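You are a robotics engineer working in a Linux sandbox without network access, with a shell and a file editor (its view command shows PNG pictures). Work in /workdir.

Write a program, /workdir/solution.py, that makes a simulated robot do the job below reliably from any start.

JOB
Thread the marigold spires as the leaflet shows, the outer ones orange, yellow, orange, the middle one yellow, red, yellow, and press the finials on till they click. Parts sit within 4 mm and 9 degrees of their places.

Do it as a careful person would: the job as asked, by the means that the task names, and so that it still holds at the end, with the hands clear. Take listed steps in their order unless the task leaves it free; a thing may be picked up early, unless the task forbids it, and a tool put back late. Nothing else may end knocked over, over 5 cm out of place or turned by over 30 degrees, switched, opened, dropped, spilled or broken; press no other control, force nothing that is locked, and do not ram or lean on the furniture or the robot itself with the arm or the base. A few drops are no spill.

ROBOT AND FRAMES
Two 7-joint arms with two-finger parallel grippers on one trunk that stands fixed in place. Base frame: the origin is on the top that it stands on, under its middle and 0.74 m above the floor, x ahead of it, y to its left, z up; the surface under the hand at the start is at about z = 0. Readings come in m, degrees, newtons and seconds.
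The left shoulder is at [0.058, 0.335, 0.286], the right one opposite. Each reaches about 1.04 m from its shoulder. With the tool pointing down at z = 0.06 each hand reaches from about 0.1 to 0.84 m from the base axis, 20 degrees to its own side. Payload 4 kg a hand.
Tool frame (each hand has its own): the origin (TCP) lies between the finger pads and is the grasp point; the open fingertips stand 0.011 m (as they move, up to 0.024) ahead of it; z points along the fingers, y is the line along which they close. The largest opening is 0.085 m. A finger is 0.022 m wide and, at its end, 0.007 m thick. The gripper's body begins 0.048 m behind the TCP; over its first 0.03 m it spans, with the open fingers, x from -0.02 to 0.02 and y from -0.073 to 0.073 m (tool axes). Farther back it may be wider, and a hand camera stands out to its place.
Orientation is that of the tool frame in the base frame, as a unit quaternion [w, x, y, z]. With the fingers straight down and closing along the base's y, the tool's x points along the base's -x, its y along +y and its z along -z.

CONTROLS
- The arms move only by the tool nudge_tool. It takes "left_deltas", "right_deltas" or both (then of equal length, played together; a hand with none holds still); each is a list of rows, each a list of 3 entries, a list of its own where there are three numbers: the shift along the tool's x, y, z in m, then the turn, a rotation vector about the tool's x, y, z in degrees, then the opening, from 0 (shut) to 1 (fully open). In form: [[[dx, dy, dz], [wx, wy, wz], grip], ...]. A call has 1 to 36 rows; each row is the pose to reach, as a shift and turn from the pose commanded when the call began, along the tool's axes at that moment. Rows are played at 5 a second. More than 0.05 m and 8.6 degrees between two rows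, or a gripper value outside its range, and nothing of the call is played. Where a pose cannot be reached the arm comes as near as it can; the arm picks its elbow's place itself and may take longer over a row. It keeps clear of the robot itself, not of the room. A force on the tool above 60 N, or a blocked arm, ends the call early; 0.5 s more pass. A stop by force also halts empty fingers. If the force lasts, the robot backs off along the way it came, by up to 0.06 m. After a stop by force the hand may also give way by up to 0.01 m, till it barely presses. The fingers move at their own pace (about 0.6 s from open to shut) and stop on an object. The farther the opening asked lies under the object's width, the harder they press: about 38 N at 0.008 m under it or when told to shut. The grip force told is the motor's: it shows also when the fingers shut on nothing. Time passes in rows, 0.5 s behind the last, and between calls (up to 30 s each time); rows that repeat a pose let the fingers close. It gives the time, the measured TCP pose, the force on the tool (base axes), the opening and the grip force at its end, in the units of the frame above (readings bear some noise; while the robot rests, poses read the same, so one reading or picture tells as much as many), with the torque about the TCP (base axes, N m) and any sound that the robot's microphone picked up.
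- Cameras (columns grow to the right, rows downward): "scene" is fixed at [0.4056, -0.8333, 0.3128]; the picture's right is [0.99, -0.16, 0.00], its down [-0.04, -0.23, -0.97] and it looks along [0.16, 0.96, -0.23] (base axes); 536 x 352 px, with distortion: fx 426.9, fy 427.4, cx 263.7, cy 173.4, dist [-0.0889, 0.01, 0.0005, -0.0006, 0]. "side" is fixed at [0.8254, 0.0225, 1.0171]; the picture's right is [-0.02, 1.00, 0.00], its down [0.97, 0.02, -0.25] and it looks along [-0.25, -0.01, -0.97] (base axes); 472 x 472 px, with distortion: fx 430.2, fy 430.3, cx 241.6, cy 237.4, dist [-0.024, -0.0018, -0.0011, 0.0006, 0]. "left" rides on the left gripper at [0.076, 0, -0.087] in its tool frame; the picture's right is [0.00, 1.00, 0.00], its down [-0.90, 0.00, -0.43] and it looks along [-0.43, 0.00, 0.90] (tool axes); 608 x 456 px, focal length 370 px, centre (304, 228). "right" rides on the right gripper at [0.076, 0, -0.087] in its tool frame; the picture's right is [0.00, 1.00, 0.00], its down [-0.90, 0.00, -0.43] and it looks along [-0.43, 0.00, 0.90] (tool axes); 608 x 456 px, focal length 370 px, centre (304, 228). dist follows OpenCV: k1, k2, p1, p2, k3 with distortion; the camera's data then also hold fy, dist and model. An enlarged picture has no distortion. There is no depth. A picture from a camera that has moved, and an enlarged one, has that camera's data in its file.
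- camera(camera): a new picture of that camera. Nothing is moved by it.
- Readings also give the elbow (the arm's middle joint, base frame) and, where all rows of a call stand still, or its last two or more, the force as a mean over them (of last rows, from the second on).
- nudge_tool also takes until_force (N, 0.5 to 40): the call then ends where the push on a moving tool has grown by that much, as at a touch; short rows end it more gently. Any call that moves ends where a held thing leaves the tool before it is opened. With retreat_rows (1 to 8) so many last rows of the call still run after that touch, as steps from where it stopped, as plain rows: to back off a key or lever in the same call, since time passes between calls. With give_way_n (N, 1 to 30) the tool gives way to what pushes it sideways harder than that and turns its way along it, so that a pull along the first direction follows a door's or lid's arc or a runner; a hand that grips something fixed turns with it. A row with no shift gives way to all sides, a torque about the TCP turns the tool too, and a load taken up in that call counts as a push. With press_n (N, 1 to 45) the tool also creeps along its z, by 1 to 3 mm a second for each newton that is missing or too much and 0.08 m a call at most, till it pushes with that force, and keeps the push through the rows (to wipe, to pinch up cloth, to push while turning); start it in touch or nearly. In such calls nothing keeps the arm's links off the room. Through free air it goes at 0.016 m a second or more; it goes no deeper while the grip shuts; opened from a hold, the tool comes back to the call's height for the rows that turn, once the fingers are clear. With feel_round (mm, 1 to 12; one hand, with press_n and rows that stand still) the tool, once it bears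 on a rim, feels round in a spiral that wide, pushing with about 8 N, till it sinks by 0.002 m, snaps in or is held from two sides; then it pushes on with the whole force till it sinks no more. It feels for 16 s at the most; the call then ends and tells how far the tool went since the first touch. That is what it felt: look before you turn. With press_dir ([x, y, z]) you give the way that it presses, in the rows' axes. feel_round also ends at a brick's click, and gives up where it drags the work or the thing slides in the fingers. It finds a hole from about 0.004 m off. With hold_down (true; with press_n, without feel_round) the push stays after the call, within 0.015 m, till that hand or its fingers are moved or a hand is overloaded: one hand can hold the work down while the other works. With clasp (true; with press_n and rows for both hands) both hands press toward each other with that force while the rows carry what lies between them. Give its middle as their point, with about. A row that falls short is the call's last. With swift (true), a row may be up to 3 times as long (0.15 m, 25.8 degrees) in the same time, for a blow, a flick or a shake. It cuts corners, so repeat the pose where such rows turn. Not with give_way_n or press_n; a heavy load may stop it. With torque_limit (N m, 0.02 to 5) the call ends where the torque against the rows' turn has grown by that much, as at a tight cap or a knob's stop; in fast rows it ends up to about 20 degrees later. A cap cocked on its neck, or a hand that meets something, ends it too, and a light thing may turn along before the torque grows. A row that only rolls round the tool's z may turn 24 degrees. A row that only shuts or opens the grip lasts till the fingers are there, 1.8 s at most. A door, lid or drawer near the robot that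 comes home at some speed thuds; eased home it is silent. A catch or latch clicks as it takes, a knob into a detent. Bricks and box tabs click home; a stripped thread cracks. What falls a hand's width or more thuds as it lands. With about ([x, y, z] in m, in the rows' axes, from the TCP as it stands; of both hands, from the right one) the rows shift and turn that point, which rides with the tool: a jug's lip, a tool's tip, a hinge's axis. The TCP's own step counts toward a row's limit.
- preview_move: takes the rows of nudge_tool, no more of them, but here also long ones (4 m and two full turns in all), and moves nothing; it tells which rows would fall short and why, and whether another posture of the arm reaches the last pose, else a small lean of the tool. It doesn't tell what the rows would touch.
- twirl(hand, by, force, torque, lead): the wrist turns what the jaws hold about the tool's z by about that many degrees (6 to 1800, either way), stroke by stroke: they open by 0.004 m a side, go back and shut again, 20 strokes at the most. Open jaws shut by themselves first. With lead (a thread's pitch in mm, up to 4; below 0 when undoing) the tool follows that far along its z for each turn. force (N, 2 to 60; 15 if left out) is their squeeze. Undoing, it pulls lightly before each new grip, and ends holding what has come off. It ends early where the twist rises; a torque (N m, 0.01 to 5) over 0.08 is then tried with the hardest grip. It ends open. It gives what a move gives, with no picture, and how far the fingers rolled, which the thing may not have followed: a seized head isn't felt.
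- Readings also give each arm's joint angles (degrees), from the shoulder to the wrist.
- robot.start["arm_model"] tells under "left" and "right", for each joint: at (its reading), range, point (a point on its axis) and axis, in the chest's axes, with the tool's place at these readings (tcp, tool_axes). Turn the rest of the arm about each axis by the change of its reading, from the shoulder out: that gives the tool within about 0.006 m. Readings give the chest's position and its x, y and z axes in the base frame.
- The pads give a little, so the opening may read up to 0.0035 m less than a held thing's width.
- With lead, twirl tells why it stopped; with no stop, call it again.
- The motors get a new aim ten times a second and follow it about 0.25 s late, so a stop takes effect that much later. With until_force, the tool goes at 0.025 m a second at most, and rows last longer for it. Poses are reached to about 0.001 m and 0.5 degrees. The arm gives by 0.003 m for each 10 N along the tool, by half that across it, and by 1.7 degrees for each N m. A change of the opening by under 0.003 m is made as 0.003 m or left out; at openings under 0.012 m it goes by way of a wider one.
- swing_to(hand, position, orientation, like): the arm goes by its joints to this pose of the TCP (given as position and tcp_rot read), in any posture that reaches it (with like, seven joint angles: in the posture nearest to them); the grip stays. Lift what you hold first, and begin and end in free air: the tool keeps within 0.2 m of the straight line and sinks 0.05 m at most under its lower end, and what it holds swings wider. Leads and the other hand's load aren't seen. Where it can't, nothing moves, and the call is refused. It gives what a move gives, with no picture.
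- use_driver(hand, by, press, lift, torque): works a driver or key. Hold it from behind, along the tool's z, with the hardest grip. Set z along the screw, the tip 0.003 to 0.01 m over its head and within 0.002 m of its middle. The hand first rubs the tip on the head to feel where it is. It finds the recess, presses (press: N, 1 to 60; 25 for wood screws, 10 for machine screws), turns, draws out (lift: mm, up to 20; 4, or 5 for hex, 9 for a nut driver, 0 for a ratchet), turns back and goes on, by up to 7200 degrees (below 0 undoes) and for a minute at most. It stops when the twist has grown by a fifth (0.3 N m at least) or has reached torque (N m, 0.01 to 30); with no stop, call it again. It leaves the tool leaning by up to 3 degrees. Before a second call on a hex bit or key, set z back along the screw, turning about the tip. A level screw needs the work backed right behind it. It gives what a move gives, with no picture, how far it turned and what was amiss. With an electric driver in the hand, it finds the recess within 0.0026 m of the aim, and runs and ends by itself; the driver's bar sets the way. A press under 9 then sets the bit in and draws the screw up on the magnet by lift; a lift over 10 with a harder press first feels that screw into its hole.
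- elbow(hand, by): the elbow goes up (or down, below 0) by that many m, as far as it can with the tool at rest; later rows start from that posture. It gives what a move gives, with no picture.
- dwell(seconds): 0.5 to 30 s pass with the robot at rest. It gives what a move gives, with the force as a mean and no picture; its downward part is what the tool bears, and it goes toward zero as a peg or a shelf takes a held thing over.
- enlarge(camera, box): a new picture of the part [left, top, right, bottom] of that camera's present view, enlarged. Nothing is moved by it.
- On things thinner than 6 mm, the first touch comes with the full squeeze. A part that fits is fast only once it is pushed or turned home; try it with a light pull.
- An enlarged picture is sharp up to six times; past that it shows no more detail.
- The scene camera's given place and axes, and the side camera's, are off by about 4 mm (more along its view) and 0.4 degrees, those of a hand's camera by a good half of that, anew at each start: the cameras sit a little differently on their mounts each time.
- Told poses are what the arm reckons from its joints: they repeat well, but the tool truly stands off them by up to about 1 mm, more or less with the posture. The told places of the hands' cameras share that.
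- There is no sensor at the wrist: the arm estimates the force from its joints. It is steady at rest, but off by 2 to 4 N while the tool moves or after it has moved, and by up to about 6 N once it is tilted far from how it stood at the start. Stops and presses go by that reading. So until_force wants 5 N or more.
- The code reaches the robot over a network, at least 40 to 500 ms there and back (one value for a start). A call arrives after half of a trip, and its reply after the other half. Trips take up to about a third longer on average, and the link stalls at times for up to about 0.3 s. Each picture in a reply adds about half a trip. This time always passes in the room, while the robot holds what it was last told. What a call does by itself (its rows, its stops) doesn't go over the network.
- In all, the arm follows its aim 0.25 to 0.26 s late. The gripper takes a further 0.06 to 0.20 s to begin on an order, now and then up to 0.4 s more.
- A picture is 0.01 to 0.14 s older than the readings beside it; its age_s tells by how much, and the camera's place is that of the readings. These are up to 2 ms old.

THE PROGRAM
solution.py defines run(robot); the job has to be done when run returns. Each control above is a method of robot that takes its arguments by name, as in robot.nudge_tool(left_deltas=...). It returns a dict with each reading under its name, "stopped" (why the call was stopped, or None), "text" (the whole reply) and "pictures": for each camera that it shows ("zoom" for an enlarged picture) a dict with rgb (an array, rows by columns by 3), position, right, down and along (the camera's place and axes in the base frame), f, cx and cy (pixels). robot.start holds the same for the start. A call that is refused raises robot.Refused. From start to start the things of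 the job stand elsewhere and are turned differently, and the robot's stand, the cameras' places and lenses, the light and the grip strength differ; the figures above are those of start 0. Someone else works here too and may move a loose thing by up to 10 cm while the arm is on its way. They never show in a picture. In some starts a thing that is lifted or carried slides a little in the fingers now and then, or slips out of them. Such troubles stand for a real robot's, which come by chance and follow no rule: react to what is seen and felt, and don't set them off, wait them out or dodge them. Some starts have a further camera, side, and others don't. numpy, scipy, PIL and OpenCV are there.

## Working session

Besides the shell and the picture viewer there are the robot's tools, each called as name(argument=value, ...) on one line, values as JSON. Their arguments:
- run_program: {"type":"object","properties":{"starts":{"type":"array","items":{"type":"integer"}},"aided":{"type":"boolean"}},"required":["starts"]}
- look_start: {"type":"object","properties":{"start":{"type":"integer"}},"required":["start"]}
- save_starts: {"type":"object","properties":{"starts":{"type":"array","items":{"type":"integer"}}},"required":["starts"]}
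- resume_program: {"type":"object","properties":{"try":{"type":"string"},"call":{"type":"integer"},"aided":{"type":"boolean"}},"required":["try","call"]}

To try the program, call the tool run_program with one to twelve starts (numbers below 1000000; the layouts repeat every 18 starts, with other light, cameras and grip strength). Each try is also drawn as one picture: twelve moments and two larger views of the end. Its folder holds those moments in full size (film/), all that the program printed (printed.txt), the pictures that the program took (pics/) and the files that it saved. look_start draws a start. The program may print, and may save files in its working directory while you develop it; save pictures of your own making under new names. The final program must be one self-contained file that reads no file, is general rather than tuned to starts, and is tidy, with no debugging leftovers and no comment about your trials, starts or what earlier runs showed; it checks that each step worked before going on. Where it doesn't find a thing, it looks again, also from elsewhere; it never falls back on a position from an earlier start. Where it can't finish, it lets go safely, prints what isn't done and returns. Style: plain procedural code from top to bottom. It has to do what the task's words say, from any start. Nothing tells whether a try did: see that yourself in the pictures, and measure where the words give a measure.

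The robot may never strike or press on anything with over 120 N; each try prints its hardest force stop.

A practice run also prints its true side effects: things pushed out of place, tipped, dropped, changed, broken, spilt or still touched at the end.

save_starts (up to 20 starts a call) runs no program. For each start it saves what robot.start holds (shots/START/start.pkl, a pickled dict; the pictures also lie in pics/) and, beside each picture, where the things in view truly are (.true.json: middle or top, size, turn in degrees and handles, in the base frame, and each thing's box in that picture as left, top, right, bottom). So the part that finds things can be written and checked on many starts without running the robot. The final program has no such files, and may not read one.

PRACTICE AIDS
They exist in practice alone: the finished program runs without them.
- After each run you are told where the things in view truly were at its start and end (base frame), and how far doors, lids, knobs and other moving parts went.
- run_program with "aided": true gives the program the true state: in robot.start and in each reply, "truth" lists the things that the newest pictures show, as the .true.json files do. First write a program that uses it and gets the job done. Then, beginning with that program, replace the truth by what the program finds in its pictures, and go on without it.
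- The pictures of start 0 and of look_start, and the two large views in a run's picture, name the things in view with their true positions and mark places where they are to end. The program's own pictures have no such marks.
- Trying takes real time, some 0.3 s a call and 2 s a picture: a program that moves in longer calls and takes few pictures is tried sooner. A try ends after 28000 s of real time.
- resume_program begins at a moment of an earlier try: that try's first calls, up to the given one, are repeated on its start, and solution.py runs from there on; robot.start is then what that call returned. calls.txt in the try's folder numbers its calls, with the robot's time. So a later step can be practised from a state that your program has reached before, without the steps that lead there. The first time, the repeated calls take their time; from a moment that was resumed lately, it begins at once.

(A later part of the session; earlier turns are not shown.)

run_program(starts=[75,76,77,78,79,80,81,82,83,84,85,86])

```text
start 75: the program ran to its end; ended at 866 s after 568 calls; force stops 0; side effects: none; picture: runs/038_start75/film.png
truly, at the start (base frame, m): teak plinth middle [0.547, 0.11, 0.075], turned 163.0 degrees; leaf ring middle [0.209, -0.092, 0.016], turned 50.0 degrees; leaf ring middle [0.389, -0.243, 0.016], turned 124.0 degrees; leaf ring middle [0.319, 0.028, 0.014], turned 160.0 degrees; orange silk marigold middle [0.718, 0.163, 0.024], turned 125.0 degrees; yellow silk marigold middle [0.848, 0.255, 0.024], turned 165.0 degrees; orange silk marigold middle [0.783, 0.209, 0.024], turned -155.0 degrees; yellow silk marigold middle [0.802, 0.321, 0.024], turned -115.0 degrees; red silk marigold middle [0.754, 0.425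, 0.024], turned 152.0 degrees; yellow silk marigold middle [0.626, 0.294, 0.024], turned -35.0 degrees; orange silk marigold middle [0.672, 0.229, 0.024], turned 5.0 degrees; yellow silk marigold middle [0.691, 0.34, 0.024], turned 45.0 degrees; orange silk marigold middle [0.737, 0.275, 0.024], turned 85.0 degrees; brass finial middle [0.237, -0.153, 0.018], turned 123.0 degrees; brass finial middle [0.352, -0.168, 0.018], turned -75.0 degrees; brass finial middle [0.436, -0.187, 0.018], turned -159.0 degrees
truly, at the end (base frame, m): teak plinth middle [0.547, 0.11, 0.075], turned 163.0 degrees; leaf ring middle [0.548, 0.111, 0.036], turned 51.0 degrees; leaf ring middle [0.628, 0.086, 0.036], turned 119.0 degrees; leaf ring middle [0.466, 0.135, 0.036], turned 157.0 degrees; orange silk marigold middle [0.628, 0.086, 0.06], turned 129.0 degrees; yellow silk marigold middle [0.466, 0.135, 0.092], turned 152.0 degrees; orange silk marigold middle [0.629, 0.085, 0.124], turned -178.0 degrees; yellow silk marigold middle [0.547, 0.111, 0.06], turned -128.0 degrees; red silk marigold middle [0.546, 0.11, 0.092], turned -164.0 degrees; yellow silk marigold middle [0.547, 0.11, 0.124], turned -88.0 degrees; orange silk marigold middle [0.465, 0.136, 0.06], turned 30.0 degrees; yellow silk marigold middle [0.628, 0.086, 0.092], turned 84.0 degrees; orange silk marigold middle [0.466, 0.135, 0.124], turned 54.0 degrees; brass finial middle [0.628, 0.085, 0.162], turned -175.0 degrees; brass finial middle [0.547, 0.11, 0.162], turned 69.0 degrees; brass finial middle [0.466, 0.135, 0.162], turned -137.0 degrees

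start 76: the program ran to its end; ended at 1561 s after 1017 calls; force stops 0; side effects: none; picture: runs/038_start76/film.png
truly, at the start (base frame, m): teak plinth middle [0.518, 0.132, 0.075], turned -157.0 degrees; leaf ring middle [0.207, -0.125, 0.016], turned -59.0 degrees; leaf ring middle [0.251, -0.046, 0.016], turned 81.0 degrees; leaf ring middle [0.34, 0.039, 0.016], turned 44.0 degrees; orange silk marigold middle [0.757, 0.17, 0.024], turned 135.0 degrees; yellow silk marigold middle [0.87, 0.283, 0.024], turned 175.0 degrees; orange silk marigold middle [0.813, 0.226, 0.024], turned -145.0 degrees; yellow silk marigold middle [0.813, 0.339, 0.024], turned -105.0 degrees; red silk marigold middle [0.78, 0.424, 0.024], turned 129.0 degrees; yellow silk marigold middle [0.643, 0.283, 0.024], turned -25.0 degrees; orange silk marigold middle [0.7, 0.226, 0.024], turned 15.0 degrees; yellow silk marigold middle [0.7, 0.339, 0.024], turned 55.0 degrees; orange silk marigold middle [0.757, 0.283, 0.024], turned 95.0 degrees; brass finial middle [0.321, -0.224, 0.019], turned -41.0 degrees; brass finial middle [0.354, -0.14, 0.019], turned -81.0 degrees; brass finial middle [0.507, -0.152, 0.01], turned -24.0 degrees
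truly, at the end (base frame, m): teak plinth middle [0.518, 0.132, 0.075], turned -157.0 degrees; leaf ring middle [0.597, 0.165, 0.036], turned -67.0 degrees; leaf ring middle [0.439, 0.099, 0.036], turned 57.0 degrees; leaf ring middle [0.519, 0.132, 0.036], turned 21.0 degrees; orange silk marigold middle [0.44, 0.099, 0.06], turned 108.0 degrees; yellow silk marigold middle [0.44, 0.099, 0.092], turned 170.0 degrees; orange silk marigold middle [0.439, 0.099, 0.124], turned 175.0 degrees; yellow silk marigold middle [0.517, 0.132, 0.06], turned -105.0 degrees; red silk marigold middle [0.519, 0.132, 0.092], turned 127.0 degrees; yellow silk marigold middle [0.597, 0.165, 0.092], turned 114.0 degrees; orange silk marigold middle [0.596, 0.165, 0.06], turned -9.0 degrees; yellow silk marigold middle [0.518, 0.131, 0.124], turned 38.0 degrees; orange silk marigold middle [0.597, 0.165, 0.124], turned 94.0 degrees; brass finial middle [0.283, 0.109, 0.01], turned 65.0 degrees; brass finial middle [0.439, 0.1, 0.162], turned -135.0 degrees; brass finial middle [0.518, 0.132, 0.162], turned -87.0 degrees
Stopped: no part (finial) could be got onto its rod
Not done on rod 3: finial

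start 77: the program ran to its end; ended at 1068 s after 661 calls; force stops 0; side effects: none; picture: runs/038_start77/film.png
truly, at the start (base frame, m): teak plinth middle [0.503, 0.013, 0.075], turned 122.0 degrees; leaf ring middle [0.478, -0.277, 0.008], turned 142.0 degrees; leaf ring middle [0.314, -0.288, 0.016], turned 70.0 degrees; leaf ring middle [0.195, -0.187, 0.016], turned 163.0 degrees; orange silk marigold middle [0.755, 0.093, 0.024], turned 147.0 degrees; yellow silk marigold middle [0.842, 0.227, 0.024], turned -173.0 degrees; orange silk marigold middle [0.798, 0.16, 0.024], turned -133.0 degrees; yellow silk marigold middle [0.775, 0.27, 0.024], turned -93.0 degrees; red silk marigold middle [0.726, 0.342, 0.024], turned 78.0 degrees; yellow silk marigold middle [0.621, 0.18, 0.024], turned -13.0 degrees; orange silk marigold middle [0.688, 0.136, 0.024], turned 27.0 degrees; yellow silk marigold middle [0.664, 0.247, 0.024], turned 67.0 degrees; orange silk marigold middle [0.731, 0.203, 0.024], turned 107.0 degrees; brass finial middle [0.371, -0.299, 0.019], turned 148.0 degrees; brass finial middle [0.349, -0.203, 0.019], turned 178.0 degrees; brass finial middle [0.395, -0.132, 0.019], turned -22.0 degrees
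truly, at the end (base frame, m): teak plinth middle [0.503, 0.013, 0.075], turned 122.0 degrees; leaf ring middle [0.458, 0.085, 0.036], turned 141.0 degrees; leaf ring middle [0.548, -0.059, 0.036], turned 47.0 degrees; leaf ring middle [0.504, 0.013, 0.036], turned 167.0 degrees; orange silk marigold middle [0.459, 0.085, 0.124], turned 131.0 degrees; yellow silk marigold middle [0.503, 0.013, 0.124], turned 148.0 degrees; orange silk marigold middle [0.458, 0.085, 0.06], turned -135.0 degrees; yellow silk marigold middle [0.504, 0.012, 0.06], turned -116.0 degrees; red silk marigold middle [0.502, 0.013, 0.092], turned 84.0 degrees; yellow silk marigold middle [0.458, 0.086, 0.092], turned -8.0 degrees; orange silk marigold middle [0.547, -0.059, 0.124], turned 31.0 degrees; yellow silk marigold middle [0.548, -0.059, 0.092], turned 116.0 degrees; orange silk marigold middle [0.547, -0.06, 0.06], turned 95.0 degrees; brass finial middle [0.458, 0.085, 0.162], turned 163.0 degrees; brass finial middle [0.548, -0.06, 0.162], turned -153.0 degrees; brass finial middle [0.503, 0.013, 0.162], turned 69.0 degrees

start 78: the program ran to its end; ended at 898 s after 618 calls; force stops 0; side effects: none; picture: runs/038_start78/film.png
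truly, at the start (base frame, m): teak plinth middle [0.499, 0.069, 0.075], turned -124.0 degrees; leaf ring middle [0.188, -0.171, 0.014], turned 19.0 degrees; leaf ring middle [0.305, -0.202, 0.016], turned 97.0 degrees; leaf ring middle [0.404, -0.321, 0.013], turned -29.0 degrees; orange silk marigold middle [0.746, 0.118, 0.024], turned 131.0 degrees; yellow silk marigold middle [0.867, 0.222, 0.024], turned 171.0 degrees; orange silk marigold middle [0.807, 0.17, 0.024], turned -149.0 degrees; yellow silk marigold middle [0.815, 0.283, 0.024], turned -109.0 degrees; red silk marigold middle [0.736, 0.372, 0.024], turned 102.0 degrees; yellow silk marigold middle [0.642, 0.24, 0.024], turned -29.0 degrees; orange silk marigold middle [0.694, 0.179, 0.024], turned 11.0 degrees; yellow silk marigold middle [0.703, 0.292, 0.024], turned 51.0 degrees; orange silk marigold middle [0.755, 0.231, 0.024], turned 91.0 degrees; brass finial middle [0.249, -0.135, 0.018], turned 1.0 degrees; brass finial middle [0.346, -0.141, 0.018], turned -151.0 degrees; brass finial middle [0.536, -0.238, 0.011], turned 125.0 degrees
truly, at the end (base frame, m): teak plinth middle [0.499, 0.069, 0.075], turned -124.0 degrees; leaf ring middle [0.546, 0.139, 0.036], turned -33.0 degrees; leaf ring middle [0.451, -0.001, 0.036], turned 56.0 degrees; leaf ring middle [0.5, 0.068, 0.036], turned -48.0 degrees; orange silk marigold middle [0.452, -0.001, 0.06], turned 115.0 degrees; yellow silk marigold middle [0.498, 0.068, 0.124], turned 122.0 degrees; orange silk marigold middle [0.546, 0.139, 0.06], turned -150.0 degrees; yellow silk marigold middle [0.546, 0.139, 0.092], turned -100.0 degrees; red silk marigold middle [0.499, 0.069, 0.092], turned 124.0 degrees; yellow silk marigold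 middle [0.499, 0.068, 0.06], turned -35.0 degrees; orange silk marigold middle [0.451, -0.002, 0.124], turned 7.0 degrees; yellow silk marigold middle [0.452, -0.002, 0.092], turned 49.0 degrees; orange silk marigold middle [0.546, 0.139, 0.124], turned 69.0 degrees; brass finial middle [0.499, 0.069, 0.162], turned 111.0 degrees; brass finial middle [0.452, -0.002, 0.162], turned 147.0 degrees; brass finial middle [0.547, 0.139, 0.162], turned -143.0 degrees

start 79: the program ran to its end; ended at 826 s after 599 calls; force stops 0; side effects: none; picture: runs/038_start79/film.png
truly, at the start (base frame, m): teak plinth middle [0.45, 0.033, 0.075], turned 141.0 degrees; leaf ring middle [0.31, -0.214, 0.016], turned -85.0 degrees; leaf ring middle [0.243, -0.13, 0.013], turned 64.0 degrees; leaf ring middle [0.439, -0.223, 0.016], turned 25.0 degrees; orange silk marigold middle [0.744, 0.101, 0.024], turned 145.0 degrees; yellow silk marigold middle [0.848, 0.224, 0.024], turned -172.0 degrees; orange silk marigold middle [0.79, 0.167, 0.024], turned -135.0 degrees; yellow silk marigold middle [0.771, 0.278, 0.024], turned -95.0 degrees; red silk marigold middle [0.705, 0.324, 0.024], turned -55.0 degrees; yellow silk marigold middle [0.613, 0.193, 0.024], turned -15.0 degrees; orange silk marigold middle [0.679, 0.147, 0.024], turned 25.0 degrees; yellow silk marigold middle [0.659, 0.259, 0.024], turned 65.0 degrees; orange silk marigold middle [0.725, 0.213, 0.024], turned 105.0 degrees; brass finial middle [0.387, -0.327, 0.018], turned 77.0 degrees; brass finial middle [0.422, -0.302, 0.018], turned -29.0 degrees; brass finial middle [0.473, -0.108, 0.01], turned -100.0 degrees
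truly, at the end (base frame, m): teak plinth middle [0.45, 0.033, 0.075], turned 141.0 degrees; leaf ring middle [0.45, 0.032, 0.036], turned -77.0 degrees; leaf ring middle [0.384, 0.086, 0.036], turned 53.0 degrees; leaf ring middle [0.517, -0.021, 0.036], turned 14.0 degrees; orange silk marigold middle [0.516, -0.021, 0.124], turned 132.0 degrees; yellow silk marigold middle [0.45, 0.032, 0.124], turned 157.0 degrees; orange silk marigold middle [0.515, -0.021, 0.06], turned -151.0 degrees; yellow silk marigold middle [0.384, 0.087, 0.092], turned -53.0 degrees; red silk marigold middle [0.449, 0.033, 0.092], turned -51.0 degrees; yellow silk marigold middle [0.451, 0.033, 0.06], turned -12.0 degrees; orange silk marigold middle [0.383, 0.086, 0.06], turned 30.0 degrees; yellow silk marigold middle [0.515, -0.02, 0.092], turned 69.0 degrees; orange silk marigold middle [0.385, 0.087, 0.124], turned 141.0 degrees; brass finial middle [0.45, 0.033, 0.162], turned -105.0 degrees; brass finial middle [0.516, -0.021, 0.162], turned -87.0 degrees; brass finial middle [0.384, 0.086, 0.162], turned 14.0 degrees

start 80: the program ran to its end; ended at 852 s after 603 calls; force stops 0; side effects: none; picture: runs/038_start80/film.png
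truly, at the start (base frame, m): teak plinth middle [0.499, 0.008, 0.075], turned 83.0 degrees; leaf ring middle [0.718, -0.257, 0.015], turned 65.0 degrees; leaf ring middle [0.464, -0.308, 0.013], turned 91.0 degrees; leaf ring middle [0.543, -0.268, 0.016], turned 10.0 degrees; orange silk marigold middle [0.664, 0.229, 0.024], turned -171.0 degrees; yellow silk marigold middle [0.64, 0.387, 0.024], turned -131.0 degrees; orange silk marigold middle [0.652, 0.308, 0.024], turned -91.0 degrees; yellow silk marigold middle [0.561, 0.375, 0.024], turned -51.0 degrees; red silk marigold middle [0.459, 0.371, 0.024], turned -10.0 degrees; yellow silk marigold middle [0.506, 0.204, 0.024], turned 29.0 degrees; orange silk marigold middle [0.585, 0.216, 0.024], turned 69.0 degrees; yellow silk marigold middle [0.494, 0.283, 0.024], turned 109.0 degrees; orange silk marigold middle [0.573, 0.295, 0.024], turned 149.0 degrees; brass finial middle [0.641, -0.404, 0.018], turned 12.0 degrees; brass finial middle [0.653, -0.352, 0.018], turned 135.0 degrees; brass finial middle [0.702, -0.134, 0.01], turned -109.0 degrees
truly, at the end (base frame, m): teak plinth middle [0.499, 0.008, 0.075], turned 83.0 degrees; leaf ring middle [0.498, 0.009, 0.036], turned 121.0 degrees; leaf ring middle [0.508, 0.093, 0.036], turned 2.0 degrees; leaf ring middle [0.487, -0.076, 0.036], turned 37.0 degrees; orange silk marigold middle [0.487, -0.075, 0.06], turned -169.0 degrees; yellow silk marigold middle [0.498, 0.009, 0.124], turned -134.0 degrees; orange silk marigold middle [0.508, 0.093, 0.124], turned -109.0 degrees; yellow silk marigold middle [0.51, 0.093, 0.092], turned -66.0 degrees; red silk marigold middle [0.498, 0.008, 0.092], turned -27.0 degrees; yellow silk marigold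 middle [0.499, 0.009, 0.06], turned 42.0 degrees; orange silk marigold middle [0.487, -0.075, 0.124], turned 65.0 degrees; yellow silk marigold middle [0.487, -0.076, 0.092], turned 103.0 degrees; orange silk marigold middle [0.51, 0.093, 0.06], turned 145.0 degrees; brass finial middle [0.509, 0.093, 0.162], turned 129.0 degrees; brass finial middle [0.488, -0.076, 0.162], turned -99.0 degrees; brass finial middle [0.499, 0.008, 0.162], turned -3.0 degrees

start 81: the program ran to its end; ended at 874 s after 615 calls; force stops 0; side effects: none; picture: runs/038_start81/film.png
truly, at the start (base frame, m): teak plinth middle [0.479, 0.074, 0.075], turned -96.0 degrees; leaf ring middle [0.262, -0.212, 0.016], turned 135.0 degrees; leaf ring middle [0.304, -0.141, 0.016], turned 160.0 degrees; leaf ring middle [0.423, -0.122, 0.016], turned -63.0 degrees; orange silk marigold middle [0.741, 0.094, 0.024], turned 130.0 degrees; yellow silk marigold middle [0.864, 0.196, 0.024], turned 170.0 degrees; orange silk marigold middle [0.802, 0.145, 0.024], turned -150.0 degrees; yellow silk marigold middle [0.813, 0.258, 0.024], turned -110.0 degrees; red silk marigold middle [0.779, 0.349, 0.024], turned -36.0 degrees; yellow silk marigold middle [0.639, 0.218, 0.024], turned -30.0 degrees; orange silk marigold middle [0.69, 0.156, 0.024], turned 10.0 degrees; yellow silk marigold middle [0.7, 0.269, 0.024], turned 50.0 degrees; orange silk marigold middle [0.751, 0.207, 0.024], turned 90.0 degrees; brass finial middle [0.196, -0.199, 0.019], turned 102.0 degrees; brass finial middle [0.376, -0.237, 0.019], turned -158.0 degrees; brass finial middle [0.359, -0.175, 0.019], turned -68.0 degrees
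truly, at the end (base frame, m): teak plinth middle [0.479, 0.073, 0.075], turned -96.0 degrees; leaf ring middle [0.47, -0.011, 0.036], turned 141.0 degrees; leaf ring middle [0.48, 0.072, 0.036], turned 171.0 degrees; leaf ring middle [0.488, 0.157, 0.036], turned -58.0 degrees; orange silk marigold middle [0.487, 0.158, 0.06], turned 126.0 degrees; yellow silk marigold middle [0.479, 0.072, 0.06], turned 115.0 degrees; orange silk marigold middle [0.47, -0.012, 0.124], turned 157.0 degrees; yellow silk marigold middle [0.48, 0.072, 0.124], turned -150.0 degrees; red silk marigold middle [0.479, 0.072, 0.092], turned -110.0 degrees; yellow silk marigold middle [0.47, -0.011, 0.092], turned -40.0 degrees; orange silk marigold middle [0.489, 0.158, 0.124], turned 15.0 degrees; yellow silk marigold middle [0.488, 0.157, 0.092], turned 55.0 degrees; orange silk marigold middle [0.471, -0.012, 0.06], turned 61.0 degrees; brass finial middle [0.479, 0.073, 0.162], turned 3.0 degrees; brass finial middle [0.47, -0.012, 0.162], turned -172.0 degrees; brass finial middle [0.488, 0.157, 0.162], turned 75.0 degrees

start 82: the program ran to its end; ended at 789 s after 570 calls; force stops 0; side effects: none; picture: runs/038_start82/film.png
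truly, at the start (base frame, m): teak plinth middle [0.553, 0.01, 0.075], turned -141.0 degrees; leaf ring middle [0.283, -0.259, 0.016], turned -170.0 degrees; leaf ring middle [0.221, -0.142, 0.014], turned 37.0 degrees; leaf ring middle [0.489, -0.224, 0.016], turned 130.0 degrees; orange silk marigold middle [0.733, 0.095, 0.024], turned 130.0 degrees; yellow silk marigold middle [0.854, 0.199, 0.024], turned 170.0 degrees; orange silk marigold middle [0.793, 0.147, 0.024], turned -150.0 degrees; yellow silk marigold middle [0.802, 0.259, 0.024], turned -110.0 degrees; red silk marigold middle [0.75, 0.32, 0.024], turned -70.0 degrees; yellow silk marigold middle [0.611, 0.204, 0.024], turned 145.0 degrees; orange silk marigold middle [0.681, 0.156, 0.024], turned 10.0 degrees; yellow silk marigold middle [0.69, 0.268, 0.024], turned 50.0 degrees; orange silk marigold middle [0.742, 0.207, 0.024], turned 90.0 degrees; brass finial middle [0.414, -0.363, 0.01], turned 145.0 degrees; brass finial middle [0.402, -0.192, 0.019], turned -63.0 degrees; brass finial middle [0.424, -0.148, 0.018], turned 172.0 degrees
truly, at the end (base frame, m): teak plinth middle [0.553, 0.01, 0.075], turned -141.0 degrees; leaf ring middle [0.554, 0.009, 0.036], turned -166.0 degrees; leaf ring middle [0.619, 0.063, 0.036], turned 154.0 degrees; leaf ring middle [0.487, -0.043, 0.036], turned 109.0 degrees; orange silk marigold middle [0.618, 0.062, 0.124], turned 109.0 degrees; yellow silk marigold middle [0.487, -0.044, 0.092], turned -146.0 degrees; orange silk marigold middle [0.486, -0.044, 0.06], turned -148.0 degrees; yellow silk marigold middle [0.619, 0.062, 0.092], turned 115.0 degrees; red silk marigold middle [0.554, 0.01, 0.092], turned -69.0 degrees; yellow silk marigold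 middle [0.552, 0.009, 0.124], turned 141.0 degrees; orange silk marigold middle [0.486, -0.045, 0.124], turned -7.0 degrees; yellow silk marigold middle [0.553, 0.01, 0.06], turned 47.0 degrees; orange silk marigold middle [0.62, 0.062, 0.06], turned 82.0 degrees; brass finial middle [0.553, 0.01, 0.162], turned 45.0 degrees; brass finial middle [0.487, -0.044, 0.162], turned -129.0 degrees; brass finial middle [0.619, 0.063, 0.162], turned 159.0 degrees

start 83: the program ran to its end; ended at 1202 s after 666 calls; force stops 0; side effects: none; picture: runs/038_start83/film.png
truly, at the start (base frame, m): teak plinth middle [0.535, 0.005, 0.075], turned 100.0 degrees; leaf ring middle [0.265, -0.123, 0.016], turned 47.0 degrees; leaf ring middle [0.418, -0.29, 0.016], turned 84.0 degrees; leaf ring middle [0.342, -0.031, 0.015], turned 1.0 degrees; orange silk marigold middle [0.703, 0.113, 0.024], turned 123.0 degrees; yellow silk marigold middle [0.837, 0.175, 0.024], turned -63.0 degrees; orange silk marigold middle [0.769, 0.157, 0.024], turned -157.0 degrees; yellow silk marigold middle [0.792, 0.268, 0.024], turned -117.0 degrees; red silk marigold middle [0.752, 0.354, 0.024], turned 31.0 degrees; yellow silk marigold middle [0.614, 0.247, 0.024], turned -37.0 degrees; orange silk marigold middle [0.658, 0.18, 0.024], turned 3.0 degrees; yellow silk marigold middle [0.681, 0.291, 0.024], turned 43.0 degrees; orange silk marigold middle [0.725, 0.224, 0.024], turned 83.0 degrees; brass finial middle [0.362, -0.242, 0.018], turned -166.0 degrees; brass finial middle [0.383, -0.202, 0.018], turned -123.0 degrees; brass finial middle [0.517, -0.252, 0.01], turned -49.0 degrees
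truly, at the end (base frame, m): teak plinth middle [0.535, 0.005, 0.075], turned 100.0 degrees; leaf ring middle [0.535, 0.005, 0.036], turned 56.0 degrees; leaf ring middle [0.55, -0.079, 0.036], turned 92.0 degrees; leaf ring middle [0.519, 0.088, 0.036], turned 67.0 degrees; orange silk marigold middle [0.549, -0.078, 0.124], turned 9.0 degrees; yellow silk marigold middle [0.551, -0.078, 0.092], turned -21.0 degrees; orange silk marigold middle [0.519, 0.088, 0.124], turned -138.0 degrees; yellow silk marigold middle [0.52, 0.088, 0.092], turned -145.0 degrees; red silk marigold middle [0.535, 0.006, 0.092], turned 53.0 degrees; yellow silk marigold middle [0.535, 0.005, 0.06], turned -39.0 degrees; orange silk marigold middle [0.55, -0.078, 0.06], turned -4.0 degrees; yellow silk marigold middle [0.534, 0.005, 0.124], turned 36.0 degrees; orange silk marigold middle [0.519, 0.089, 0.06], turned 79.0 degrees; brass finial middle [0.519, 0.089, 0.162], turned 105.0 degrees; brass finial middle [0.535, 0.005, 0.162], turned 170.0 degrees; brass finial middle [0.55, -0.079, 0.162], turned -33.0 degrees

start 84: the program ran to its end; ended at 995 s after 684 calls; force stops 0; side effects: none; picture: runs/038_start84/film.png
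truly, at the start (base frame, m): teak plinth middle [0.568, -0.024, 0.075], turned 109.0 degrees; leaf ring middle [0.324, -0.191, 0.016], turned -3.0 degrees; leaf ring middle [0.241, -0.139, 0.015], turned 49.0 degrees; leaf ring middle [0.353, -0.053, 0.016], turned -10.0 degrees; orange silk marigold middle [0.74, 0.106, 0.024], turned 132.0 degrees; yellow silk marigold middle [0.859, 0.213, 0.024], turned 172.0 degrees; orange silk marigold middle [0.8, 0.16, 0.024], turned -148.0 degrees; yellow silk marigold middle [0.806, 0.273, 0.024], turned -108.0 degrees; red silk marigold middle [0.741, 0.362, 0.024], turned 79.0 degrees; yellow silk marigold middle [0.633, 0.225, 0.024], turned -28.0 degrees; orange silk marigold middle [0.687, 0.166, 0.024], turned 12.0 degrees; yellow silk marigold middle [0.693, 0.279, 0.024], turned 52.0 degrees; orange silk marigold middle [0.746, 0.219, 0.024], turned 92.0 degrees; brass finial middle [0.277, -0.273, 0.018], turned -41.0 degrees; brass finial middle [0.431, -0.331, 0.011], turned -30.0 degrees; brass finial middle [0.438, -0.243, 0.018], turned 113.0 degrees
truly, at the end (base frame, m): teak plinth middle [0.564, 0.008, 0.075], turned 108.0 degrees; leaf ring middle [0.589, -0.073, 0.036], turned 6.0 degrees; leaf ring middle [0.538, 0.088, 0.036], turned 19.0 degrees; leaf ring middle [0.564, 0.007, 0.036], turned -11.0 degrees; orange silk marigold middle [0.589, -0.072, 0.124], turned 127.0 degrees; yellow silk marigold middle [0.589, -0.072, 0.092], turned 161.0 degrees; orange silk marigold middle [0.59, -0.073, 0.06], turned 174.0 degrees; yellow silk marigold middle [0.564, 0.008, 0.06], turned -99.0 degrees; red silk marigold middle [0.564, 0.007, 0.092], turned 60.0 degrees; yellow silk marigold middle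 [0.537, 0.089, 0.092], turned -36.0 degrees; orange silk marigold middle [0.538, 0.089, 0.124], turned 5.0 degrees; yellow silk marigold middle [0.564, 0.007, 0.124], turned 50.0 degrees; orange silk marigold middle [0.539, 0.089, 0.06], turned 94.0 degrees; brass finial middle [0.589, -0.073, 0.162], turned -172.0 degrees; brass finial middle [0.538, 0.089, 0.162], turned -95.0 degrees; brass finial middle [0.564, 0.008, 0.162], turned -172.0 degrees

start 85: the program ran to its end; ended at 1410 s after 1047 calls; force stops 0; side effects: none; picture: runs/038_start85/film.png
truly, at the start (base frame, m): teak plinth middle [0.532, 0.1, 0.075], turned 95.0 degrees; leaf ring middle [0.252, -0.163, 0.016], turned -167.0 degrees; leaf ring middle [0.332, -0.268, 0.016], turned -132.0 degrees; leaf ring middle [0.314, 0.012, 0.016], turned -50.0 degrees; orange silk marigold middle [0.757, 0.17, 0.024], turned 135.0 degrees; yellow silk marigold middle [0.87, 0.283, 0.024], turned 175.0 degrees; orange silk marigold middle [0.813, 0.226, 0.024], turned -145.0 degrees; yellow silk marigold middle [0.813, 0.339, 0.024], turned -105.0 degrees; red silk marigold middle [0.767, 0.438, 0.024], turned 141.0 degrees; yellow silk marigold middle [0.643, 0.283, 0.024], turned -25.0 degrees; orange silk marigold middle [0.7, 0.226, 0.024], turned 15.0 degrees; yellow silk marigold middle [0.7, 0.339, 0.024], turned 55.0 degrees; orange silk marigold middle [0.757, 0.283, 0.024], turned 95.0 degrees; brass finial middle [0.383, -0.207, 0.019], turned 90.0 degrees; brass finial middle [0.41, -0.09, 0.018], turned -100.0 degrees; brass finial middle [0.497, -0.054, 0.01], turned -112.0 degrees
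truly, at the end (base frame, m): teak plinth middle [0.532, 0.1, 0.075], turned 95.0 degrees; leaf ring middle [0.539, 0.016, 0.036], turned 170.0 degrees; leaf ring middle [0.531, 0.1, 0.036], turned -104.0 degrees; leaf ring middle [0.523, 0.184, 0.036], turned -42.0 degrees; orange silk marigold middle [0.523, 0.184, 0.124], turned 142.0 degrees; yellow silk marigold middle [0.523, 0.185, 0.092], turned -142.0 degrees; orange silk marigold middle [0.523, 0.184, 0.06], turned -106.0 degrees; yellow silk marigold middle [0.532, 0.099, 0.06], turned 172.0 degrees; red silk marigold middle [0.531, 0.099, 0.092], turned 128.0 degrees; yellow silk marigold middle [0.532, 0.1, 0.124], turned -29.0 degrees; orange silk marigold middle [0.54, 0.015, 0.124], turned 14.0 degrees; yellow silk marigold middle [0.539, 0.016, 0.092], turned 49.0 degrees; orange silk marigold middle [0.541, 0.016, 0.06], turned 123.0 degrees; brass finial middle [0.54, 0.015, 0.162], turned 77.0 degrees; brass finial middle [0.532, 0.1, 0.162], turned -81.0 degrees; brass finial middle [0.262, 0.046, 0.01], turned 94.0 degrees
Stopped: no part (finial) could be got onto its rod
Not done on rod 3: finial

start 86: the program ran to its end; ended at 871 s after 611 calls; force stops 0; side effects: none; picture: runs/038_start86/film.png
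truly, at the start (base frame, m): teak plinth middle [0.544, 0.149, 0.075], turned 112.0 degrees; leaf ring middle [0.95, 0.149, 0.016], turned -12.0 degrees; leaf ring middle [0.898, 0.248, 0.016], turned 137.0 degrees; leaf ring middle [0.735, 0.233, 0.016], turned 59.0 degrees; orange silk marigold middle [0.354, 0.283, 0.024], turned -97.0 degrees; yellow silk marigold middle [0.195, 0.302, 0.024], turned -57.0 degrees; orange silk marigold middle [0.274, 0.293, 0.024], turned -17.0 degrees; yellow silk marigold middle [0.185, 0.223, 0.024], turned 23.0 degrees; red silk marigold middle [0.155, 0.147, 0.024], turned -2.0 degrees; yellow silk marigold middle [0.334, 0.124, 0.024], turned 103.0 degrees; orange silk marigold middle [0.344, 0.204, 0.024], turned 143.0 degrees; yellow silk marigold middle [0.255, 0.134, 0.024], turned -177.0 degrees; orange silk marigold middle [0.265, 0.213, 0.024], turned -137.0 degrees; brass finial middle [0.945, 0.348, 0.019], turned 39.0 degrees; brass finial middle [0.826, 0.39, 0.01], turned -68.0 degrees; brass finial middle [0.767, 0.405, 0.01], turned -69.0 degrees
truly, at the end (base frame, m): teak plinth middle [0.544, 0.15, 0.075], turned 112.0 degrees; leaf ring middle [0.511, 0.228, 0.036], turned 87.0 degrees; leaf ring middle [0.543, 0.149, 0.036], turned 119.0 degrees; leaf ring middle [0.575, 0.07, 0.036], turned 52.0 degrees; orange silk marigold middle [0.511, 0.228, 0.06], turned -8.0 degrees; yellow silk marigold middle [0.543, 0.149, 0.06], turned -97.0 degrees; orange silk marigold middle [0.575, 0.07, 0.124], turned -39.0 degrees; yellow silk marigold middle [0.512, 0.228, 0.092], turned 15.0 degrees; red silk marigold middle [0.545, 0.15, 0.092], turned -126.0 degrees; yellow silk marigold middle [0.575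, 0.07, 0.092], turned 103.0 degrees; orange silk marigold middle [0.513, 0.229, 0.124], turned -81.0 degrees; yellow silk marigold middle [0.544, 0.151, 0.124], turned 58.0 degrees; orange silk marigold middle [0.574, 0.071, 0.06], turned -139.0 degrees; brass finial middle [0.512, 0.228, 0.162], turned 30.0 degrees; brass finial middle [0.575, 0.071, 0.162], turned -75.0 degrees; brass finial middle [0.544, 0.15, 0.162], turned 165.0 degrees
```

```bash
cd /workdir; md5sum solution.py dev/final_b.py; ls runs/038_start76 runs/038_start85; cat runs/038_start76/printed.txt; wc -l runs/038_start76/calls.txt; tail -n 5 runs/038_start76/calls.txt | cut -c1-300; ls runs/038_start76/pics | wc -l
```

```text
f460552d0d40955dd0be2966e2b6aa8b  solution.py
f460552d0d40955dd0be2966e2b6aa8b  dev/final_b.py
runs/038_start76:
calls.txt
film
film.png
pics
printed.txt
solution.py

runs/038_start85:
calls.txt
film
film.png
pics
printed.txt
solution.py
Stopped: no part (finial) could be got onto its rod
Not done on rod 3: finial
1017 runs/038_start76/calls.txt
1013 1557.0 s camera
1014 1557.4 s camera
1015 1559.8 s nudge_tool
1016 1560.0 s camera
1017 1560.5 s camera
826
```

View /workdir/runs/038_start76/film.png

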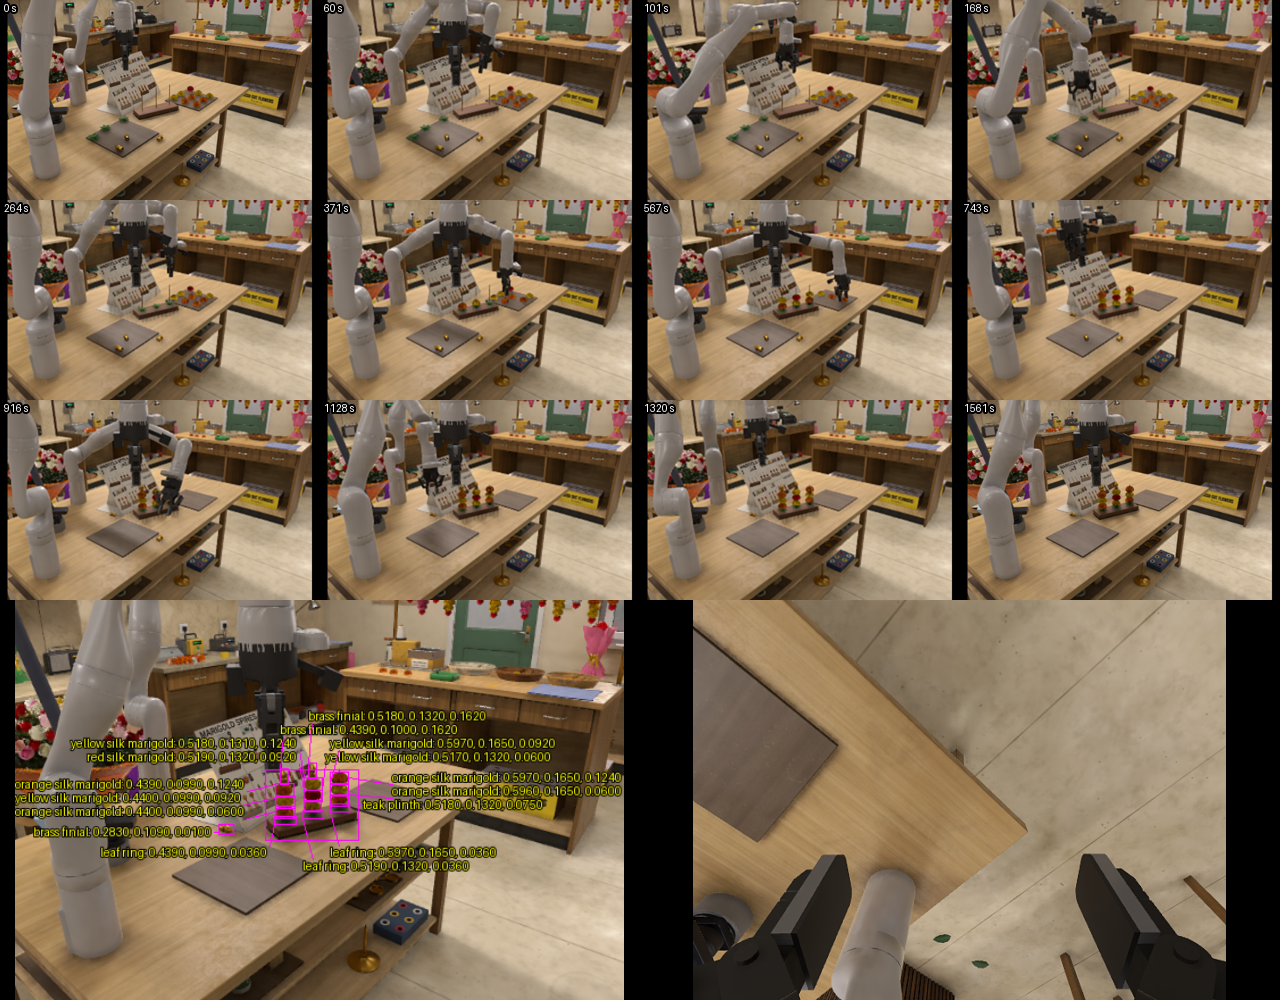

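```bash
cd /workdir; cat dev/p2_bench.py; cat dev/picat.py; cat dev/mont.py
```

```text
# ---------------------------------------------------------------- reading the bench from several pictures

def colour_gains(pics):
    """Channel gains that give the bench's wood its usual colour."""
    pixels = np.concatenate([pic["rgb"][:280:4, ::4].reshape(-1, 3) for pic in pics]).astype(np.float32)
    hue, sat, value = cv2.cvtColor(pixels[None] / 255, cv2.COLOR_RGB2HSV)[0].T
    wood = pixels[(hue > 22) & (hue < 50) & (sat > 0.38) & (sat < 0.75) & (value > 0.5) & (value < 0.98)]
    if len(wood) < 500:
        return np.ones(3)
    return np.array([1, 0.78, 0.48]) / np.median(wood / wood[:, :1], axis=0)


def map_cells(z):
    """The cells of a square map of the bench at one height."""
    steps = np.arange(-0.7, 0.7, CELL)
    x, y = np.meshgrid(0.5 + steps, steps)
    return np.dstack([x, y, np.full_like(x, z)])


def top_view(pics, z, trait):
    """How dark, reddish or pale (0 to 1) the map's cells are at one height, and which of them were seen."""
    cells, total = map_cells(z), 0
    for pic in pics:
        red, green, blue = cv2.split(pic["image"] + 1)
        field = dict(dark=(0.9 - green / np.percentile(green[:280], 70)) / 0.3,
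                     reddish=(0.76 - green / red) / 0.12, pale=(blue / red - 0.53) / 0.17)[trait]
        layers = np.dstack([np.clip(field, 0, 1), np.ones_like(field)]) * CLEAR_OF_FINGERS[..., None]
        total = total + sample(layers.astype(np.float32), project(pic, cells))
    return total[..., 0] / (total[..., 1] + 0.05), total[..., 1] > 0.5


def best_rectangle(field, size, yaws):
    """The rectangle of that size whose sides stand out most on the map: its contrast, middle and yaw."""
    cells, strip, found = map_cells(0), 6, []
    length, width = np.round(np.divide(size[:2], 2 * CELL)).astype(int)
    for yaw in yaws:
        spin = cv2.getRotationMatrix2D((len(field) / 2, len(field) / 2), float(yaw), 1)
        turned = cv2.warpAffine(field, spin, field.shape)
        sides = []
        for axis, half, window in ((1, length, (strip, 2 * width)), (0, width, (2 * length, strip))):
            mean = cv2.blur(turned, window)
            step = np.roll(mean, strip // 2, axis) - np.roll(mean, -strip // 2, axis)
            sides += [-np.roll(step, half, axis), np.roll(step, -half, axis)]
        score = np.min(sides, axis=0) + np.mean(sides, axis=0)
        _, best, _, pixel = cv2.minMaxLoc(score)
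        column, row = cv2.invertAffineTransform(spin) @ [*pixel, 1] - 0.5 * turn(UP, yaw)[:2, :2].sum(axis=1)
        found.append((best, cells[0, 0] + CELL * np.array([column, row, 0]), yaw))
    return max(found, key=lambda rectangle: rectangle[0])


def spot_plinth(pics):
    score, centre, yaw = best_rectangle(top_view(pics, PLINTH[2], "reddish")[0], PLINTH, range(0, 180, 2))
    log('plinth %.2f'%score,centre,yaw)  # dev
    return box(centre + UP * PLINTH[2] / 2, turn(UP, yaw), PLINTH) if score > 0.5 else None


def spot_mats(pics):
    field, mats = top_view(pics, MAT[2], "dark")[0], []
    for _ in range(2):
        score, centre, yaw = best_rectangle(field, MAT, range(0, 90, 2))
        log('mat %.2f'%score,centre,yaw)  # dev
        if score > 0.5:
            mats.append(box(centre + UP * MAT[2] / 2, turn(UP, yaw), MAT))
        field[np.linalg.norm(map_cells(0) - centre, axis=2) < 0.17] = 0
    return mats


def spot_leaflet(pics, plinth):
    """The pale leaflet that leans facing the plinth, as a box that takes in the struts behind it."""
    heights = (0.003, 0.035, 0.08, 0.13)
    maps = {z: np.dstack(top_view(pics, z, "pale")).astype(np.float32) for z in heights}
    maps = {z: cv2.blur(layers, (3, 3)) for z, layers in maps.items()}
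    corner, half, back = map_cells(0)[0, 0], LEAFLET[0] / 2, np.tan(np.radians(LEAFLET_LEAN))
    edges = [[(x, 0.012, x, -0.012, heights[0]) for x in np.linspace(0.02 - half, half - 0.02, 12)]]
    edges += [[(side * (half - 0.012), z * back, side * (half + 0.012), z * back, z) for z in heights[1:]]
              for side in (-1, 1)]
    offsets = np.dstack(np.meshgrid(np.arange(-0.3, 0.3, 0.005), np.arange(0.08, 0.45, 0.005), 0))
    found = []
    for yaw in range(0, 360, 2):
        axes = turn(UP, yaw)
        feet = plinth["centre"] * [1, 1, 0] + offsets @ axes.T
        contrasts = []
        for edge in edges:
            total = seen = 0
            for x_in, y_in, x_out, y_out, z in edge:
                inner, outer = (sample(maps[z], (feet + axes @ [x, y, 0] - corner)[..., :2] / CELL)
                                for x, y in ((x_in, y_in), (x_out, y_out)))
                both = inner[..., 1] * outer[..., 1] > 0.99
                total, seen = total + both * (inner[..., 0] - outer[..., 0]), seen + both
            contrasts.append((total + 0.2 * (len(edge) - seen)) / len(edge))
        score = np.min(contrasts, axis=0) + contrasts[0] + np.mean(contrasts[1:], axis=0)
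        best = np.unravel_index(score.argmax(), score.shape)
        found.append((score[best], feet[best], yaw))
    score, foot, yaw = max(found, key=lambda leaflet: leaflet[0])
    log('leaflet %.2f/%.2f'%(score,max(f[0] for f in found if abs((f[2]-yaw+180)%360-180)>20)),foot,yaw)  # dev
    if score < 1.3:
        return None
    axes = turn(UP, yaw) @ turn(np.array([-1.0, 0, 0]), LEAFLET_LEAN)
    size = np.array([LEAFLET[0], 0.2, LEAFLET[1]])
    return box(foot + axes @ (size * [0, 0.5, 0.5]), axes, size)


def disc(radius):
    steps = np.arange(-16, 17) * CELL
    return (np.hypot(*np.meshgrid(steps, steps)) <= radius).astype(np.uint8)


def patches_of(masks, pixels, kind):
    """Where on the map one picture shows a kind's colour; a green hub within a marigold counts too."""
    own, green = (sample(masks[paint].astype(np.float32), pixels)
                  for paint in ("brass" if kind == "finial" else kind, "green"))
    hubs = green * cv2.morphologyEx(own, cv2.MORPH_CLOSE, disc(0.015)) * (SHAPES[kind] is MARIGOLD)
    return cv2.morphologyEx(np.maximum(own, hubs), cv2.MORPH_CLOSE, disc(0.005))


def spot_parts(pics, leaflet, rods):
    """Loose parts: patches of a part's colour and size that the pictures show at the same place."""
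    cells, normal, views = map_cells(0.02), leaflet["axes"][:, 1], []
    for pic in pics:
        rays = cells - pic["position"]
        share = ((leaflet["centre"] - pic["position"]) @ normal - leaflet["half"][1]) / (rays @ normal + 1e-9)
        hits = (pic["position"] + share[..., None] * rays - leaflet["centre"]) @ leaflet["axes"]
        hidden = (np.abs(hits) < leaflet["half"] + 0.01).all(axis=2) & (share > 0) & (share < 1.05)
        clear, pixels = CLEAR_OF_FINGERS.astype(np.float32), project(pic, cells)
        for rod in rods:
            for z in np.arange(PLINTH[2] + 0.008, stack_top(rod), 0.016):
                point = rod["tip"] * [1, 1, 0] + z * UP
                centre = np.clip(project(pic, point), -2000, 2000).astype(int).tolist()
                cv2.circle(clear, centre, int(0.028 / max(pixel_size(pic, point), 0.0002)), 0, -1)
        views.append((paints(pic), pixels, sample(clear, pixels) * ~hidden))
    sightings = np.maximum(sum(seen for _, _, seen in views), 2)
    spots = []
    for kind in ("orange", "yellow", "red", "leaf", "finial"):
        patches = sum(patches_of(masks, pixels, kind) * seen for masks, pixels, seen in views) / sightings
        core, ring = disc(max(0.8 * SHAPES[kind]["radius"], 0.0125)), disc(0.04) - disc(0.031)
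        score = cv2.GaussianBlur(cv2.filter2D(patches, -1, core / core.sum() - ring / ring.sum()), (0, 0), 1.5)
        peaks = (score > 0.5) & (score == cv2.dilate(score, disc(0.03)))
        for cell, value in zip(cells[peaks], score[peaks]):
            spots.append(dict(kind=kind, foot=cell * [1, 1, 0] + MAT[2] * UP, axis=UP, score=value))
    # Brass and yellow silk pass for each other; silk that fills a marigold's width comes first.
    parts = []
    for spot in sorted(spots, key=lambda spot: -spot["score"] if spot["kind"] != "finial" else -0.63):
        from_rods = min(np.linalg.norm((spot["foot"] - rod["tip"])[:2]) for rod in rods)
        if from_rods > 0.032 and all(np.linalg.norm(spot["foot"] - part["foot"]) > 0.026 for part in parts):
            # The plinth's shade can pass for brass, so a spot there is tried last.
            parts.append(dict(spot, score=spot["score"] - 1.5 * (from_rods < 0.055)))
    return parts


# zoom picture belonging to the 'fit' log line number(s): fits map 1:1 onto enlarge calls except colour-only checks
import sys,glob,re
def zoom_at(run,lines):
    L=open(f'/workdir/runs/{run}/log.txt').read().split('\n');Z=sorted(glob.glob(f'/workdir/runs/{run}/pics/*_zoom.png'),key=lambda f:int(f.split('/')[-1].split('_')[0]));k=-1;M={}
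    for i,l in enumerate(L):
        if l.startswith('   fit') or l.startswith('   colour') and not L[i-1].startswith('measure'): k+=1
        M[i+1]=k
    return [Z[M[n]] for n in lines]
if __name__=='__main__': print(' '.join(zoom_at(sys.argv[1],map(int,sys.argv[2:]))))
import sys
from PIL import Image, ImageDraw
def mont(files,out,cols,w=None,labels=None):
    ims=[Image.open(f).convert('RGB') if isinstance(f,str) else Image.fromarray(f) for f in files]
    if w: ims=[im.resize((w,int(im.height*w/im.width)),Image.LANCZOS) for im in ims]
    W=max(i.width for i in ims);H=max(i.height for i in ims)
    rows=(len(ims)+cols-1)//cols
    M=Image.new('RGB',(W*cols,H*rows))
    d=ImageDraw.Draw(M)
    for k,im in enumerate(ims):
        M.paste(im,((k%cols)*W,(k//cols)*H))
        lab=labels[k] if labels else (files[k][-28:] if isinstance(files[k],str) else str(k))
        d.text(((k%cols)*W+3,(k//cols)*H+3),lab,fill=(0,255,255))
    M.save(out)
if __name__=='__main__':
    mont(sys.argv[4:],sys.argv[1],int(sys.argv[2]),int(sys.argv[3]) or None)
```

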